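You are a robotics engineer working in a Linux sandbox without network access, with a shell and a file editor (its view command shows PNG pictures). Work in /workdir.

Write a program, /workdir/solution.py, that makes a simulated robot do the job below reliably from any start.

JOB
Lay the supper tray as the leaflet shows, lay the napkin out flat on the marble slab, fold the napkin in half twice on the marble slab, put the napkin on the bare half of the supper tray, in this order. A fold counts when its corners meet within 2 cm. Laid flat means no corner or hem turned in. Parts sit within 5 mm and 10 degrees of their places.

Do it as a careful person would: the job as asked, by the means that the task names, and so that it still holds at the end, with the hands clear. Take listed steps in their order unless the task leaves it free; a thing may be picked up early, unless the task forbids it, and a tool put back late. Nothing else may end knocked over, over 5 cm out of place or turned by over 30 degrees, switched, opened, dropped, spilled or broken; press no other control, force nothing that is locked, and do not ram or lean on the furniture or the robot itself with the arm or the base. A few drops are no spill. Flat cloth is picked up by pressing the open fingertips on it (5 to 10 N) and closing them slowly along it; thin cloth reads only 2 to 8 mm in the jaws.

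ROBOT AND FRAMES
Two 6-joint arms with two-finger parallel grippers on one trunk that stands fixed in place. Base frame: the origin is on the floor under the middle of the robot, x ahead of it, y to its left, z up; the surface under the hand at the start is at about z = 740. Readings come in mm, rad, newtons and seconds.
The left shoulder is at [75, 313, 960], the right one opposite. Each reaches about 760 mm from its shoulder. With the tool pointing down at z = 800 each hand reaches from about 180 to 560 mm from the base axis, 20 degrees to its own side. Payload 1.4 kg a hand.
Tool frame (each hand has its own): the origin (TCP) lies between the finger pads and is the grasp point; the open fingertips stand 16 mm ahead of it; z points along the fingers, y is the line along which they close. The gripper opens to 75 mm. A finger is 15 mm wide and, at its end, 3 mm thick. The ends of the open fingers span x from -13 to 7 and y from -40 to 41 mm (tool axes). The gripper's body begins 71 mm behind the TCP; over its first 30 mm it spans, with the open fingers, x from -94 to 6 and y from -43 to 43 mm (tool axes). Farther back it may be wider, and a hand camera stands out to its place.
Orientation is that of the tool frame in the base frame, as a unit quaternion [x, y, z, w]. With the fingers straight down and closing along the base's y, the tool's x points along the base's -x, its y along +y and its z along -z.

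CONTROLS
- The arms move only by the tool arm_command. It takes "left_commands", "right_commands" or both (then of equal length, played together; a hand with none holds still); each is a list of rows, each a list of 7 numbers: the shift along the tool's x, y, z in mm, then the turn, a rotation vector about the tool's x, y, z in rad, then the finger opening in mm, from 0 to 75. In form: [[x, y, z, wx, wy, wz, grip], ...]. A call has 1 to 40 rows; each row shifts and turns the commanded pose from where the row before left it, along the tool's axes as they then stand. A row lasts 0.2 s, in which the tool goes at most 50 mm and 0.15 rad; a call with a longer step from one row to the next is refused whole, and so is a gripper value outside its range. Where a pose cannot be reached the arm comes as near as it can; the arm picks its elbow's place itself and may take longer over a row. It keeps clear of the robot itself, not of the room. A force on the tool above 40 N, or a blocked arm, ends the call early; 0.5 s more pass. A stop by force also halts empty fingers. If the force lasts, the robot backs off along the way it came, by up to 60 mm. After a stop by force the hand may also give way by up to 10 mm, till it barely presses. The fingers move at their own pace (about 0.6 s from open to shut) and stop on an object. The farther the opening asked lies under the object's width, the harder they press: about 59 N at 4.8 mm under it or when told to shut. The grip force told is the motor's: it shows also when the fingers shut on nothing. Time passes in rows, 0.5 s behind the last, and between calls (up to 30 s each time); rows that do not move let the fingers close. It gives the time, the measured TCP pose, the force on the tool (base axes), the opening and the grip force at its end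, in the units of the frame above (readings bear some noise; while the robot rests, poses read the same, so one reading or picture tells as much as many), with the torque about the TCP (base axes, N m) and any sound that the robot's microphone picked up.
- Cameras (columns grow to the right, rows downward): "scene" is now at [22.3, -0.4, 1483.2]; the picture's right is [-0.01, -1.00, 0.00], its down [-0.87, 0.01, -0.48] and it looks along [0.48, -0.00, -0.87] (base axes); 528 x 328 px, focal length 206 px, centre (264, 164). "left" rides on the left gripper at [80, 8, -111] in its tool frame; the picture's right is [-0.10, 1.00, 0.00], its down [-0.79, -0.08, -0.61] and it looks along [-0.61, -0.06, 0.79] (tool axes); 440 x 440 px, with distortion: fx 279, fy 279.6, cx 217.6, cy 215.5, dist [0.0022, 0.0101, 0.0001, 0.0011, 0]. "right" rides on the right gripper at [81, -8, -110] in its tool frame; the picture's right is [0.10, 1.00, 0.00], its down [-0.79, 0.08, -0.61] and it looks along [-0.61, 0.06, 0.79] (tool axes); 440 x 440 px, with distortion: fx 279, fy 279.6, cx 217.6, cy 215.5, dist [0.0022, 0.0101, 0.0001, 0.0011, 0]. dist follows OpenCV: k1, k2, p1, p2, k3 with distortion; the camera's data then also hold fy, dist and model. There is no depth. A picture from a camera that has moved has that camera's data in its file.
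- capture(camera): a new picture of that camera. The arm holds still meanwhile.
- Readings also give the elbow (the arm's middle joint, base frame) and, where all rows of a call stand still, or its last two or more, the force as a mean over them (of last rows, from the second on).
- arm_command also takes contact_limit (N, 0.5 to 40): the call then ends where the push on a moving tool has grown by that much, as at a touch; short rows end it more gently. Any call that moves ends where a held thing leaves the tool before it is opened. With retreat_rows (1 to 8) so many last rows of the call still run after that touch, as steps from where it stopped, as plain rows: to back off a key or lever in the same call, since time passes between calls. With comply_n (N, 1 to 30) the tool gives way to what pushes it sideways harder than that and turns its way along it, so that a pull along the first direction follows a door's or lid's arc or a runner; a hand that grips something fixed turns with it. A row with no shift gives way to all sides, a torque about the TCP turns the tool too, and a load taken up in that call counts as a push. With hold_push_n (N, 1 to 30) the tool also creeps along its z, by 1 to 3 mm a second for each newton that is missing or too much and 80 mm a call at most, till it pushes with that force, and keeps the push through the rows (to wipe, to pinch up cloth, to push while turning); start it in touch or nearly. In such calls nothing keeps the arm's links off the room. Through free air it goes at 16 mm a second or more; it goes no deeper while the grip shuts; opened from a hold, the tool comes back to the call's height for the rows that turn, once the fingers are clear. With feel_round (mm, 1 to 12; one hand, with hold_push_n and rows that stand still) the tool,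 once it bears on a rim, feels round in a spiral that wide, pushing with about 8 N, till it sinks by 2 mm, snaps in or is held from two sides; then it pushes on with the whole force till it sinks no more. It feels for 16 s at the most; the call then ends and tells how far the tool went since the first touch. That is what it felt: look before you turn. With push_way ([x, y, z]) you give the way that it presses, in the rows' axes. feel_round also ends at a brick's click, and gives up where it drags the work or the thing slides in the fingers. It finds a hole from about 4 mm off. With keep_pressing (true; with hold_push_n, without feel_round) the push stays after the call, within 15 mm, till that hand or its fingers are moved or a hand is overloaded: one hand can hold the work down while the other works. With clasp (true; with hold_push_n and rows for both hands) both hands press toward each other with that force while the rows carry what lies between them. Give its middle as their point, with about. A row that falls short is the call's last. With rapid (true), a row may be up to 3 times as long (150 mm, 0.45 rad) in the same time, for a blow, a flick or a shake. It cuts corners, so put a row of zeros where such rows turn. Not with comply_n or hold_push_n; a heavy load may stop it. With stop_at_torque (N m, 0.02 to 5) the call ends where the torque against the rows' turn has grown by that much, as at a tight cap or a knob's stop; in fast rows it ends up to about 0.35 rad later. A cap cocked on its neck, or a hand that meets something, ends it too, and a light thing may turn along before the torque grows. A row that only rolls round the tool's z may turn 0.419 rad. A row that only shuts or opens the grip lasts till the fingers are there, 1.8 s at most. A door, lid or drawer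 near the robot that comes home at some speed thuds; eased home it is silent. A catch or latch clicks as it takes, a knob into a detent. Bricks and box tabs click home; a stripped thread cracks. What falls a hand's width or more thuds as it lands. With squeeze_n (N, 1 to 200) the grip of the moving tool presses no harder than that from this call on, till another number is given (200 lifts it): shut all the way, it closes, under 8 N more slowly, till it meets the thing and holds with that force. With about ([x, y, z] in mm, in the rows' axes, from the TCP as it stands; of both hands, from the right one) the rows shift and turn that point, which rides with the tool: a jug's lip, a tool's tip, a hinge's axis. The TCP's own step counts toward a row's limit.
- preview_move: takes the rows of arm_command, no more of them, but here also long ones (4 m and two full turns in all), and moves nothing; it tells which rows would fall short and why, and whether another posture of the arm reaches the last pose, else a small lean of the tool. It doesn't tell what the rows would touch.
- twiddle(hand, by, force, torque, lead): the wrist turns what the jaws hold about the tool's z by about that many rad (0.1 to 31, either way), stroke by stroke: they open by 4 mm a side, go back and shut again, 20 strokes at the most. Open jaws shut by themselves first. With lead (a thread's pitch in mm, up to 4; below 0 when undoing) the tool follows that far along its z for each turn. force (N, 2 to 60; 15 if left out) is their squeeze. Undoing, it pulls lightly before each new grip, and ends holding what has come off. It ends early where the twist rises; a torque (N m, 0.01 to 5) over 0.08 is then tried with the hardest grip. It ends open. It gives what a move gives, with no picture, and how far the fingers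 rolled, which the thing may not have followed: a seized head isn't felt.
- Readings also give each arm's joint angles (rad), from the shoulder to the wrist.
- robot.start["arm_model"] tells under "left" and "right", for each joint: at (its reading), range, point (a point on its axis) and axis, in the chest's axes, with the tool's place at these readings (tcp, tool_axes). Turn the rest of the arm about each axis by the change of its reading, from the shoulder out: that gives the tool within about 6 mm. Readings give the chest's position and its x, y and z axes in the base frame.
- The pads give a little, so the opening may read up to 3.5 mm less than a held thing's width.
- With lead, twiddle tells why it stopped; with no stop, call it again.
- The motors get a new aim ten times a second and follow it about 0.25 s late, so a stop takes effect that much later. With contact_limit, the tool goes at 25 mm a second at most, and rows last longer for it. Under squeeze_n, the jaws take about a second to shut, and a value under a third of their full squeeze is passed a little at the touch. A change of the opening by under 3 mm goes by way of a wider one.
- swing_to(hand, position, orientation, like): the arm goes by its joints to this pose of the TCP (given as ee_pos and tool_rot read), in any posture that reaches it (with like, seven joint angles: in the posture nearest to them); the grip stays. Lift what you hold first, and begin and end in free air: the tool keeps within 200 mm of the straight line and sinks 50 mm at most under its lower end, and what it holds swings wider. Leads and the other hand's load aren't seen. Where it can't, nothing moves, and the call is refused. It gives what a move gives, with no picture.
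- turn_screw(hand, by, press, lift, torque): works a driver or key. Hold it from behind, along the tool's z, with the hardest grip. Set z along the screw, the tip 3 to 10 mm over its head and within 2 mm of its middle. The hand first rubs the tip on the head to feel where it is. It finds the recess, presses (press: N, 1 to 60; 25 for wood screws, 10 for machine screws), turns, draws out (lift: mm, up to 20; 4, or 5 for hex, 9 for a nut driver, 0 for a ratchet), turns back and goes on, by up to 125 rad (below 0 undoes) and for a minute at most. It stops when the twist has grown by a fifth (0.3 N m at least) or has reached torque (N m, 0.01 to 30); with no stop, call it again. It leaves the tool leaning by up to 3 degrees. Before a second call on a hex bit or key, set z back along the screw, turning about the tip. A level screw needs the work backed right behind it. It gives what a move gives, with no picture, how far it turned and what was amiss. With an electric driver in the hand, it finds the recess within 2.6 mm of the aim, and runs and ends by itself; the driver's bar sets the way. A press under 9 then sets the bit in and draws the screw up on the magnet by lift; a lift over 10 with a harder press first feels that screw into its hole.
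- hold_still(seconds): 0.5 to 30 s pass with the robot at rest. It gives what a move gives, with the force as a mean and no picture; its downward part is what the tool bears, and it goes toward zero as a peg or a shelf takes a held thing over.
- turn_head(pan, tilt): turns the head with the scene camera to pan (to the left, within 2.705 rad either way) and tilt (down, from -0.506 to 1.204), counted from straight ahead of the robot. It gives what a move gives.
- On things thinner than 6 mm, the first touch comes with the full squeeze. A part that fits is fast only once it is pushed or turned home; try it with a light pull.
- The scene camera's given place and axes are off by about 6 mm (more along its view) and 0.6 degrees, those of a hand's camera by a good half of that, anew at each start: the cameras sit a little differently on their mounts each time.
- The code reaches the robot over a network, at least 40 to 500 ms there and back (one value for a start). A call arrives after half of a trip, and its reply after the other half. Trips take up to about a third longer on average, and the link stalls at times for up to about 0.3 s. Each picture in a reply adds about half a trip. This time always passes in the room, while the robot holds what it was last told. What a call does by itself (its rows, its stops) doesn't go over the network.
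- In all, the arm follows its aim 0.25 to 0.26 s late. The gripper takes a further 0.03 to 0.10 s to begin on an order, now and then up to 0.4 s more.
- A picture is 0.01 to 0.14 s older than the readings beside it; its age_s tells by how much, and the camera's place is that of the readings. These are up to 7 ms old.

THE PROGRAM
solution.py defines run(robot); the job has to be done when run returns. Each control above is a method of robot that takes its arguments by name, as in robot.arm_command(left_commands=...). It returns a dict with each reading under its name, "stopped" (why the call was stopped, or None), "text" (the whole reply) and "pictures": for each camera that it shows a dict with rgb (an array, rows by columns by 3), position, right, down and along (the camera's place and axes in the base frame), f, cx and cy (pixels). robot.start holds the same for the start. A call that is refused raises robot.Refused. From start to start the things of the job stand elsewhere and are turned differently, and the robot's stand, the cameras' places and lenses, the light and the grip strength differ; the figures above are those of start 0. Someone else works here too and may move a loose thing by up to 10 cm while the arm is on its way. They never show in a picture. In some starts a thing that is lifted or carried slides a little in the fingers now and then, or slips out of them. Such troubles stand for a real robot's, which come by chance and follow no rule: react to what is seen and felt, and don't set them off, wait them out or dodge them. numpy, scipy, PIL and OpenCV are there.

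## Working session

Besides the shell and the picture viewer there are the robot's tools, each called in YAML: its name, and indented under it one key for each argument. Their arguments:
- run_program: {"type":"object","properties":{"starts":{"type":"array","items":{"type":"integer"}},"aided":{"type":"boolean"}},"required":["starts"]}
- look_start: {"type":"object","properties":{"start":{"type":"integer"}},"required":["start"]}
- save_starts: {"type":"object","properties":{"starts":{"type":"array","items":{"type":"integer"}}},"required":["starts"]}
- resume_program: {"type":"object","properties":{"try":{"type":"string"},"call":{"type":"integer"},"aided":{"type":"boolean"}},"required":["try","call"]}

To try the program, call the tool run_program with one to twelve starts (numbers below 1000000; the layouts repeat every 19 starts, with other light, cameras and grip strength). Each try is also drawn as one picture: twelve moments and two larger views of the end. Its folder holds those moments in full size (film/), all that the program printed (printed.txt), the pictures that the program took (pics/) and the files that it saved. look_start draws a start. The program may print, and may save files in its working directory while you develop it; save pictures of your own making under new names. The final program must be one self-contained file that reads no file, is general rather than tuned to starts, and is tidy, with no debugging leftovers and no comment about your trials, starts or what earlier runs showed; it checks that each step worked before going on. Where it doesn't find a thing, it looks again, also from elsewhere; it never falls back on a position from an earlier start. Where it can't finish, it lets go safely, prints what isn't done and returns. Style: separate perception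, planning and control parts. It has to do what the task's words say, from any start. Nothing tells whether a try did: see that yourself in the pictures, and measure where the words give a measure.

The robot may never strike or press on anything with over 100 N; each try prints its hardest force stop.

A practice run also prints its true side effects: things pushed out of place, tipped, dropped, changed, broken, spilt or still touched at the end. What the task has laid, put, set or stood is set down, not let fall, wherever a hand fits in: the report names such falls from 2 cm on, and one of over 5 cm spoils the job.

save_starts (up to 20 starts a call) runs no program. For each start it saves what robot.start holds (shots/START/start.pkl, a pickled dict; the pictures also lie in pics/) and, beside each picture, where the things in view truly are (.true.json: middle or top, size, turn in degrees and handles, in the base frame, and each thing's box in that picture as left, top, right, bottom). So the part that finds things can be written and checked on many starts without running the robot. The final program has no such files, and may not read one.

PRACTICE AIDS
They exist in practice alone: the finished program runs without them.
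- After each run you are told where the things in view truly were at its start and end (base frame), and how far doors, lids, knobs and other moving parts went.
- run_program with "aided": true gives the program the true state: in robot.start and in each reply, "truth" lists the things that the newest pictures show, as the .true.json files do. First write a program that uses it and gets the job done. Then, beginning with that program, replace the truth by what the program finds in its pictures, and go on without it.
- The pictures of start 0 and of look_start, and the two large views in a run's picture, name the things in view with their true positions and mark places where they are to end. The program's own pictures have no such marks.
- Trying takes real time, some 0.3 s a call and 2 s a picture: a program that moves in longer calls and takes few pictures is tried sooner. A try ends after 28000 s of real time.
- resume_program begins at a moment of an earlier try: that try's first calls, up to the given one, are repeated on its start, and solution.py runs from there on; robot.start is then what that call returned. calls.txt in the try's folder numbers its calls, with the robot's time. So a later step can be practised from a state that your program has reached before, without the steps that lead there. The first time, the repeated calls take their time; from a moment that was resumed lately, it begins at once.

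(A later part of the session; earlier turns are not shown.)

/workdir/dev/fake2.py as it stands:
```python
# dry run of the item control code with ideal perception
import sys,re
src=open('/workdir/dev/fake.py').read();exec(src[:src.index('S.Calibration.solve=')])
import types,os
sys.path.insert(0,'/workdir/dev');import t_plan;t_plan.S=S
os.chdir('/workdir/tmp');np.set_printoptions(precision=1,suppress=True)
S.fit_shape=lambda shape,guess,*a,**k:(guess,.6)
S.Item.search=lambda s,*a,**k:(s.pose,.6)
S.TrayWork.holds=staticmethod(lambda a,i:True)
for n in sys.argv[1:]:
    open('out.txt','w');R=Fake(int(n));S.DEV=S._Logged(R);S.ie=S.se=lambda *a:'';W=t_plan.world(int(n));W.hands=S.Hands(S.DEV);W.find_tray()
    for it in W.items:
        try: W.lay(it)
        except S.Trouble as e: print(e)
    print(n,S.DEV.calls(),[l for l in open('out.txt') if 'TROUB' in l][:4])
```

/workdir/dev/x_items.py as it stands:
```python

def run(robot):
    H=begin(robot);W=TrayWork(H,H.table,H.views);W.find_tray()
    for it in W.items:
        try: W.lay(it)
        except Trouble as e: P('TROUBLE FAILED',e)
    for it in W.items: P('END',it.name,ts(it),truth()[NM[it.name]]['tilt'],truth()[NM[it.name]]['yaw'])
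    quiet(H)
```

run_program:
  starts: [0,1,2,3,8,9,11,15]
  aided: true

```text
start 0: the program ran to its end; ended at 756 s after 418 calls; force stops 0; side effects: none; picture: runs/031_start0/film.png
truly, at the start (base frame, mm): pudding cup middle [442.0, 354.0, 767.0], turned -177.0 degrees; cream bottle middle [333.0, 588.0, 780.0], turned 135.0 degrees; cinnamon shaker middle [347.0, 428.0, 779.0], turned 28.0 degrees; pudding spoon middle [240.0, 473.0, 765.0], turned -90.0 degrees; napkin middle [332.0, 163.0, 758.0], its own corners [[353.0, 241.0, 741.0], [363.0, 116.0, 741.0], [297.0, 61.0, 741.0], [220.0, 209.0, 741.0]], 32% lying open; marble slab top [365.0, 180.0, 740.0], turned -90.0 degrees; bare half of the supper tray top [286.0, -150.0, 748.0], turned -90.0 degrees; supper tray middle [350.0, -150.0, 752.0], turned -90.0 degrees; serving board middle [335.0, 470.0, 750.0], turned -90.0 degrees; supper tray leaflet middle [678.0, 159.0, 873.0], turned -100.0 degrees
truly, at the end (base frame, mm): pudding cup middle [472.0, -85.0, 775.0], turned 126.0 degrees; cream bottle middle [478.0, -159.0, 788.0], turned 18.0 degrees; cinnamon shaker middle [270.0, -83.0, 777.0], turned -54.0 degrees; pudding spoon middle [416.0, -140.0, 762.0], turned -89.0 degrees; napkin middle [332.0, 163.0, 758.0], its own corners [[353.0, 241.0, 741.0], [363.0, 116.0, 741.0], [297.0, 61.0, 741.0], [220.0, 209.0, 741.0]], 32% lying open; marble slab top [365.0, 180.0, 740.0], turned -90.0 degrees; bare half of the supper tray top [287.0, -150.0, 748.0], turned -90.0 degrees
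truly, parts that move: left lid clip turns from 0 (shut) to 70 (open) degrees: 70 at the start, 70 to 70 on the way, 70 at the end; little cooker dial turns from 0 (shut) to 180 (open) degrees: 0 at the start, 0 to 0 on the way, 0 at the end
real time 660 cpu 39

start 1: the program ran to its end; ended at 796 s after 419 calls; force stops 0; side effects: none; picture: runs/031_start1/film.png
truly, at the start (base frame, mm): pudding cup middle [477.0, 576.0, 773.0], turned 139.0 degrees; cream bottle middle [296.0, 362.0, 780.0], turned 69.0 degrees; cinnamon shaker middle [365.0, 348.0, 769.0], turned -90.0 degrees; pudding spoon middle [300.0, 492.0, 765.0], turned -93.0 degrees; napkin middle [382.0, 163.0, 758.0], its own corners [[403.0, 241.0, 741.0], [413.0, 116.0, 741.0], [347.0, 61.0, 741.0], [270.0, 209.0, 741.0]], 32% lying open; marble slab top [415.0, 180.0, 740.0], turned -90.0 degrees; bare half of the supper tray top [336.0, -150.0, 748.0], turned -90.0 degrees; supper tray middle [400.0, -150.0, 752.0], turned -90.0 degrees; serving board middle [395.0, 483.0, 750.0], turned -93.0 degrees
truly, at the end (base frame, mm): pudding cup middle [524.0, -83.0, 775.0], turned 9.0 degrees; cream bottle middle [527.0, -159.0, 788.0], turned -119.0 degrees; cinnamon shaker middle [323.0, -78.0, 777.0], turned -148.0 degrees; pudding spoon middle [360.0, -157.0, 753.0], turned 90.0 degrees; napkin middle [382.0, 163.0, 758.0], its own corners [[403.0, 241.0, 741.0], [413.0, 116.0, 741.0], [347.0, 61.0, 741.0], [270.0, 209.0, 741.0]], 32% lying open; marble slab top [415.0, 180.0, 740.0], turned -90.0 degrees; bare half of the supper tray top [337.0, -150.0, 748.0], turned -90.0 degrees
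truly, parts that move: left lid clip turns from 0 (shut) to 70 (open) degrees: 70 at the start, 70 to 70 on the way, 70 at the end; little cooker dial turns from 0 (shut) to 180 (open) degrees: 0 at the start, 0 to 0 on the way, 0 at the end
real time 642 cpu 43

start 2: the program ran to its end; ended at 645 s after 407 calls; force stops 0; side effects: none; picture: runs/031_start2/film.png
truly, at the start (base frame, mm): pudding cup middle [500.0, 589.0, 767.0], turned 71.0 degrees; cream bottle middle [296.0, 707.0, 790.0], turned -2.0 degrees; cinnamon shaker middle [398.0, 712.0, 769.0], turned -132.0 degrees; pudding spoon middle [220.0, 666.0, 765.0], turned -108.0 degrees; napkin middle [332.0, 313.0, 758.0], its own corners [[353.0, 391.0, 741.0], [363.0, 266.0, 741.0], [297.0, 211.0, 741.0], [220.0, 359.0, 741.0]], 32% lying open; marble slab top [365.0, 330.0, 740.0], turned -90.0 degrees; bare half of the supper tray top [286.0, 0.0, 748.0], turned -90.0 degrees; supper tray middle [350.0, 0.0, 752.0], turned -90.0 degrees; serving board middle [309.0, 633.0, 750.0], turned -108.0 degrees
truly, at the end (base frame, mm): pudding cup middle [473.0, 64.0, 775.0], turned 44.0 degrees; cream bottle middle [444.0, 26.0, 769.0], turned -160.0 degrees; cinnamon shaker middle [476.0, -74.0, 777.0], turned 117.0 degrees; pudding spoon middle [415.0, -53.0, 763.0], turned 90.0 degrees; napkin middle [332.0, 313.0, 758.0], its own corners [[353.0, 391.0, 741.0], [363.0, 266.0, 741.0], [297.0, 211.0, 741.0], [220.0, 359.0, 741.0]], 32% lying open; bare half of the supper tray top [286.0, -1.0, 748.0], turned -90.0 degrees
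truly, parts that move: left lid clip turns from 0 (shut) to 70 (open) degrees: 70 at the start, 70 to 70 on the way, 70 at the end; little cooker dial turns from 0 (shut) to 180 (open) degrees: 0 at the start, 0 to 0 on the way, 0 at the end; right lid clip turns from 0 (shut) to 70 (open) degrees: 70 at the start, 70 to 70 on the way, 70 at the end
real time 633 cpu 38

start 3: the program ran to its end; ended at 761 s after 470 calls; force stops 0; side effects: none; picture: runs/031_start3/film.png
truly, at the start (base frame, mm): pudding cup middle [571.0, 608.0, 767.0], turned 56.0 degrees; cream bottle middle [408.0, 746.0, 759.0], turned -171.0 degrees; cinnamon shaker middle [337.0, 726.0, 755.0], turned 12.0 degrees; pudding spoon middle [305.0, 595.0, 765.0], turned -79.0 degrees; napkin middle [382.0, 313.0, 758.0], its own corners [[403.0, 391.0, 741.0], [413.0, 266.0, 741.0], [347.0, 211.0, 741.0], [270.0, 359.0, 741.0]], 32% lying open; marble slab top [415.0, 330.0, 740.0], turned -90.0 degrees; bare half of the supper tray top [336.0, 0.0, 748.0], turned -90.0 degrees; supper tray middle [400.0, 0.0, 752.0], turned -90.0 degrees; serving board middle [399.0, 609.0, 750.0], turned -79.0 degrees
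truly, at the end (base frame, mm): pudding cup middle [522.0, 68.0, 775.0], turned 62.0 degrees; cream bottle middle [527.0, -7.0, 788.0], turned 61.0 degrees; cinnamon shaker middle [354.0, 25.0, 763.0], turned -136.0 degrees; pudding spoon middle [465.0, 16.0, 762.0], turned -90.0 degrees; napkin middle [382.0, 313.0, 758.0], its own corners [[403.0, 391.0, 741.0], [413.0, 266.0, 741.0], [347.0, 211.0, 741.0], [270.0, 359.0, 741.0]], 32% lying open; bare half of the supper tray top [336.0, 1.0, 748.0], turned -90.0 degrees
truly, parts that move: left lid clip turns from 0 (shut) to 70 (open) degrees: 70 at the start, 70 to 70 on the way, 70 at the end; right lid clip turns from 0 (shut) to 70 (open) degrees: 70 at the start, 70 to 70 on the way, 70 at the end; little cooker dial turns from 0 (shut) to 180 (open) degrees: 0 at the start, 0 to 0 on the way, 0 at the end
real time 639 cpu 38

start 8: the program ran to its end; ended at 268 s after 156 calls; force stops 0; side effects: none; picture: runs/031_start8/film.png
truly, at the start (base frame, mm): pudding cup middle [359.0, 544.0, 767.0], turned 29.0 degrees; cinnamon shaker middle [448.0, 400.0, 779.0], turned -92.0 degrees; pudding spoon middle [258.0, 385.0, 765.0], turned -85.0 degrees; napkin middle [332.0, 113.0, 758.0], its own corners [[353.0, 191.0, 741.0], [363.0, 66.0, 741.0], [297.0, 11.0, 741.0], [220.0, 159.0, 741.0]], 32% lying open; bare half of the supper tray top [286.0, -200.0, 748.0], turned -90.0 degrees; supper tray middle [350.0, -200.0, 752.0], turned -90.0 degrees; serving board middle [352.0, 391.0, 750.0], turned -85.0 degrees
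truly, at the end (base frame, mm): pudding cup middle [471.0, -134.0, 775.0], turned 32.0 degrees; cinnamon shaker middle [448.0, 400.0, 779.0], turned -92.0 degrees; pudding spoon middle [329.0, -200.0, 753.0], turned 132.0 degrees; napkin middle [332.0, 113.0, 758.0], its own corners [[353.0, 191.0, 741.0], [363.0, 66.0, 741.0], [297.0, 11.0, 741.0], [220.0, 159.0, 741.0]], 32% lying open; bare half of the supper tray top [286.0, -200.0, 748.0], turned -90.0 degrees; supper tray middle [350.0, -200.0, 752.0], turned -90.0 degrees
truly, parts that move: left lid clip turns from 0 (shut) to 70 (open) degrees: 70 at the start, 70 to 70 on the way, 70 at the end
real time 245 cpu 21

start 9: the program ran to its end; ended at 667 s after 345 calls; force stops 0; side effects: none; picture: runs/031_start9/film.png
truly, at the start (base frame, mm): pudding cup middle [438.0, 676.0, 767.0], turned 165.0 degrees; cream bottle middle [680.0, 415.0, 759.0], turned 176.0 degrees; cinnamon shaker middle [485.0, 430.0, 755.0], turned -3.0 degrees; pudding spoon middle [347.0, 563.0, 765.0], turned -91.0 degrees; napkin middle [432.0, 263.0, 758.0], its own corners [[453.0, 341.0, 741.0], [463.0, 216.0, 741.0], [396.0, 161.0, 741.0], [319.0, 309.0, 741.0]], 32% lying open; marble slab top [465.0, 280.0, 740.0], turned -90.0 degrees; bare half of the supper tray top [386.0, -50.0, 748.0], turned -90.0 degrees; supper tray middle [450.0, -50.0, 752.0], turned -90.0 degrees; serving board middle [442.0, 558.0, 750.0], turned -91.0 degrees
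truly, at the end (base frame, mm): pudding cup middle [571.0, 16.0, 775.0], turned 94.0 degrees; cream bottle middle [680.0, 415.0, 759.0], turned 176.0 degrees; cinnamon shaker middle [408.0, -35.0, 763.0], turned -93.0 degrees; pudding spoon middle [513.0, -42.0, 762.0], turned -90.0 degrees; napkin middle [432.0, 263.0, 758.0], its own corners [[453.0, 341.0, 741.0], [463.0, 216.0, 741.0], [396.0, 161.0, 741.0], [319.0, 309.0, 741.0]], 32% lying open; bare half of the supper tray top [385.0, -50.0, 748.0], turned -90.0 degrees
truly, parts that move: left lid clip turns from 0 (shut) to 70 (open) degrees: 70 at the start, 70 to 70 on the way, 70 at the end; little cooker dial turns from 0 (shut) to 180 (open) degrees: 0 at the start, 0 to 0 on the way, 0 at the end; right lid clip turns from 0 (shut) to 70 (open) degrees: 70 at the start, 70 to 70 on the way, 70 at the end
real time 590 cpu 38

start 11: the program ran to its end; ended at 708 s after 417 calls; force stops 0; side effects: none; picture: runs/031_start11/film.png
truly, at the start (base frame, mm): pudding cup middle [420.0, 357.0, 767.0], turned 3.0 degrees; cream bottle middle [449.0, 534.0, 790.0], turned -136.0 degrees; cinnamon shaker middle [380.0, 345.0, 755.0], turned -173.0 degrees; pudding spoon middle [290.0, 473.0, 765.0], turned -90.0 degrees; napkin middle [382.0, 163.0, 758.0], its own corners [[403.0, 241.0, 741.0], [413.0, 116.0, 741.0], [347.0, 61.0, 741.0], [270.0, 209.0, 741.0]], 32% lying open; marble slab top [415.0, 180.0, 740.0], turned -90.0 degrees; bare half of the supper tray top [336.0, -150.0, 748.0], turned -90.0 degrees; supper tray middle [400.0, -150.0, 752.0], turned -90.0 degrees; serving board middle [385.0, 470.0, 750.0], turned -90.0 degrees
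truly, at the end (base frame, mm): pudding cup middle [523.0, -82.0, 775.0], turned -54.0 degrees; cream bottle middle [528.0, -158.0, 788.0], turned 75.0 degrees; cinnamon shaker middle [356.0, -121.0, 763.0], turned -140.0 degrees; pudding spoon middle [464.0, -147.0, 762.0], turned -91.0 degrees; napkin middle [382.0, 163.0, 758.0], its own corners [[403.0, 241.0, 741.0], [413.0, 116.0, 741.0], [347.0, 61.0, 741.0], [270.0, 209.0, 741.0]], 32% lying open; marble slab top [415.0, 180.0, 740.0], turned -90.0 degrees; bare half of the supper tray top [336.0, -150.0, 748.0], turned -90.0 degrees
truly, parts that move: left lid clip turns from 0 (shut) to 70 (open) degrees: 70 at the start, 70 to 70 on the way, 70 at the end; little cooker dial turns from 0 (shut) to 180 (open) degrees: 0 at the start, 0 to 0 on the way, 0 at the end
real time 635 cpu 42

start 15: the program ran to its end; ended at 1026 s after 578 calls; force stops 0; side effects: none; picture: runs/031_start15/film.png
truly, at the start (base frame, mm): pudding cup middle [411.0, 411.0, 773.0], turned -178.0 degrees; cream bottle middle [351.0, 653.0, 759.0], turned -8.0 degrees; cinnamon shaker middle [379.0, 508.0, 779.0], turned 56.0 degrees; pudding spoon middle [249.0, 541.0, 765.0], turned -99.0 degrees; napkin middle [332.0, 213.0, 758.0], its own corners [[353.0, 291.0, 741.0], [363.0, 166.0, 741.0], [297.0, 111.0, 741.0], [219.0, 259.0, 741.0]], 32% lying open; bare half of the supper tray top [286.0, -100.0, 748.0], turned -90.0 degrees; serving board middle [342.0, 522.0, 750.0], turned -99.0 degrees; supper tray middle [350.0, -100.0, 752.0], turned -90.0 degrees
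truly, at the end (base frame, mm): cinnamon shaker middle [274.0, -40.0, 777.0], turned 18.0 degrees; pudding spoon middle [415.0, -98.0, 766.0], turned -67.0 degrees; napkin middle [332.0, 213.0, 758.0], its own corners [[353.0, 291.0, 741.0], [363.0, 166.0, 741.0], [297.0, 111.0, 741.0], [219.0, 259.0, 741.0]], 32% lying open; bare half of the supper tray top [285.0, -102.0, 748.0], turned -91.0 degrees
truly, parts that move: left lid clip turns from 0 (shut) to 70 (open) degrees: 70 at the start, 70 to 70 on the way, 70 at the end; little cooker dial turns from 0 (shut) to 180 (open) degrees: 0 at the start, 0 to 0 on the way, 0 at the end
real time 898 cpu 42
```

```bash
cd /workdir; cat > dev/g.sh <<'E'
# g.sh RUNGLOB pattern [n]
for d in /workdir/runs/$1; do echo "== ${d##*/}"; grep -E "$2" $d/out.txt | tr -s ' ' | sed 's/\[ /[/g;s/ \]/]/g' | head -${3:-99} | cut -c1-130; done
E
sh dev/g.sh 031_start0 . 24; for d in runs/031_*; do echo == $d; grep TROUB $d/out.txt | cut -d' ' -f3- | sort | uniq -c | tr -s ' '| cut -c1-150; done
```

```text
== 031_start0
37 cal 0.25897905392040743 2241
42 tray 0.6 [5.2 1.6 -3.4]
47 found cup 0.64 err [-1.3 -1.6 -3.7] tilt 1/0
47 PLAN cup left 75.0 True [470.2 -86.6 772.1] [0. 0. 1.] [-0.5 0. -0.9]
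49 hover 0.54 err [-0.7 -5.4 -6.4] tilt 1/0
55 shut 54.8 0.42 err [2.3 -3.8 -6.4] tilt 2/0 [3.9 -0.2 13.9] [-0.5 0. -0.9]
57 held 54.8 0.42 err [2. -7.9 -8.6] tilt 2/1 [3.7 -0.6 14.2] [-27.6 1.8 -50.2]
59 held 54.8 0.52 err [1.1 -6. 0.2] tilt 1/4 [4.2 -0.8 13.7] [-27.8 1.9 -50.1]
59 seat 0.37 seen [-8.9 2.4 58.1] true [-9. 4. 56.5]
61 held 54.8 0.53 err [-1.8 -11.6 0.3] tilt 2/4 [4.4 -0.8 13.4] [-27.8 1.8 -50.1]
61 seat 0.27 seen [0.3 11.7 23.1] true [-1. 13. 22.5]
67 held 54.8 0.47 err [-0.1 -6.8 -0.] tilt 1/3 [4.6 -0. 13.2] [-28.1 1.4 -49.9]
67 seat 0.0 seen [0. 4.5 6.7] true [-3. 1. 6.5] [-0.2 3.7 -5.3]
73 held 54.8 0.48 err [0.5 -7.2 -0.2] tilt 1/3 [4.6 0.1 13.2] [-28.1 1.2 -49.9]
73 seat 0.0 seen [0.6 4.1 5.5] true [-3. 1. 5.5] [0.6 3.9 -6.4]
79 held 54.8 0.47 err [0.9 -7.3 0.4] tilt 0/2 [4.4 -0.2 13.4] [-28.1 1.3 -49.9]
79 seat 0.26 seen [-2.2 -5.6 9.] true [-3. -2. 8.5] [1.1 1.4 -2.8]
80 down [-0.6 -2.3 2.9] seen [-2.2 -5.6 9.] true [0. 3. 0.5]
87 found cup 0.6 err [-0.6 -0.8 -7.8] tilt 1/0
87 seated? cup [1.3 3.6 -4.8]
87 PLAN cup right 75.0 True [470.2 -86.6 772.1] [0. 0. 1.] [-0.1 0. -1.]
89 hover 0.63 err [-1.2 -0.3 -4.2] tilt 0/0
95 shut 54.4 0.56 err [-1.9 -0.6 -4.2] tilt 1/0 [1.1 0.4 16.9] [-0.1 0. -1.]
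97 held 54.4 0.61 err [-0.6 0.1 -4.4] tilt 1/1 [0.7 0.3 17.3] [-7.1 0.3 -56.9]
== runs/031_start0
 1 FAILED the shaker is not in view
 2 the bottle can't be set down as it is held None
== runs/031_start1
 1 FAILED the shaker is not in view
 1 FAILED the spoon is not in its place
 3 the bottle has been moved None
 7 the fingers missed the spoon None
== runs/031_start11
 1 FAILED the shaker is not in view
 1 FAILED the spoon can't be taken where it is
 1 a hand was stopped stopped in row 10 (right hand): the held thing left the tool; the commanded pose is now the measured one
 1 the fingers missed the shaker None
== runs/031_start15
 1 FAILED the shaker is not in view
 1 FAILED the spoon is not in its place
== runs/031_start2
 1 FAILED the bottle can't be taken where it is
 1 FAILED the spoon can't be taken where it is
 1 a hand was stopped stopped in row 9 (left hand): the held thing left the tool; the commanded pose is now the measured one
 1 an arm was stopped on its way stopped in row 8 (right hand): the held thing left the tool; the commanded pose is now the measured one
== runs/031_start3
 1 FAILED the shaker is not in view
== runs/031_start8
 2 FAILED an arm was stopped on its way
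 1 FAILED the spoon can't be taken where it is
== runs/031_start9
 1 FAILED the bottle can't be taken where it is
 1 FAILED the shaker can't be taken where it is
 1 the shaker has been moved None
 1 the spoon has been moved None
```

```bash
cd /workdir && ls && ls dev && wc -l dev/*.py && cat b.sh
```

```text
__pycache__
b.sh
dev
mont.py
pics
runs
shots
solution.py
start0
tab.py
tmp
ba.py
devlog.py
ed.py
fake.py
fake2.py
fit.py
fit2.py
fl.py
g.sh
kin0.py
lag.py
lays.py
lg.py
ov.py
oz.py
p0_geometry.py
p1_views.py
p2_things.py
p3_napkin.py
p4_planning.py
p5_a_itemplan.py
p5_clothplan.py
p6_control.py
p7_hands.py
p8_items.py
p9_cloth.py
pv.py
rel.py
sets.py
st.py
stiff.py
stops.py
t_items.py
t_plan.py
t_table.py
vw.py
x_base.py
x_cal.py
x_close.py
x_cloth.py
x_clothlib.py
x_items.py
x_lib2.py
x_meas.py
x_pin.py
x_prev.py
    79 dev/ba.py
    29 dev/devlog.py
     4 dev/ed.py
    39 dev/fake.py
    15 dev/fake2.py
    41 dev/fit.py
    24 dev/fit2.py
    11 dev/fl.py
    52 dev/kin0.py
    36 dev/lag.py
    18 dev/lays.py
     7 dev/lg.py
    16 dev/ov.py
    19 dev/oz.py
   257 dev/p0_geometry.py
   267 dev/p1_views.py
   280 dev/p2_things.py
   117 dev/p3_napkin.py
   127 dev/p4_planning.py
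    88 dev/p5_a_itemplan.py
   101 dev/p5_clothplan.py
   161 dev/p6_control.py
   160 dev/p7_hands.py
   214 dev/p8_items.py
   191 dev/p9_cloth.py
    14 dev/pv.py
    14 dev/rel.py
    12 dev/sets.py
    21 dev/st.py
    41 dev/stiff.py
     9 dev/stops.py
    19 dev/t_items.py
    34 dev/t_plan.py
    20 dev/t_table.py
    26 dev/vw.py
    72 dev/x_base.py
    45 dev/x_cal.py
    19 dev/x_close.py
    23 dev/x_cloth.py
    75 dev/x_clothlib.py
     8 dev/x_items.py
    56 dev/x_lib2.py
    24 dev/x_meas.py
    40 dev/x_pin.py
     6 dev/x_prev.py
  2931 total
cd /workdir/dev; cat p[0-9]*.py x_base.py "$@" devlog.py > ../solution.py; python3 -m py_compile ../solution.py; date
rm -rf /workdir/tmp/lock*
```

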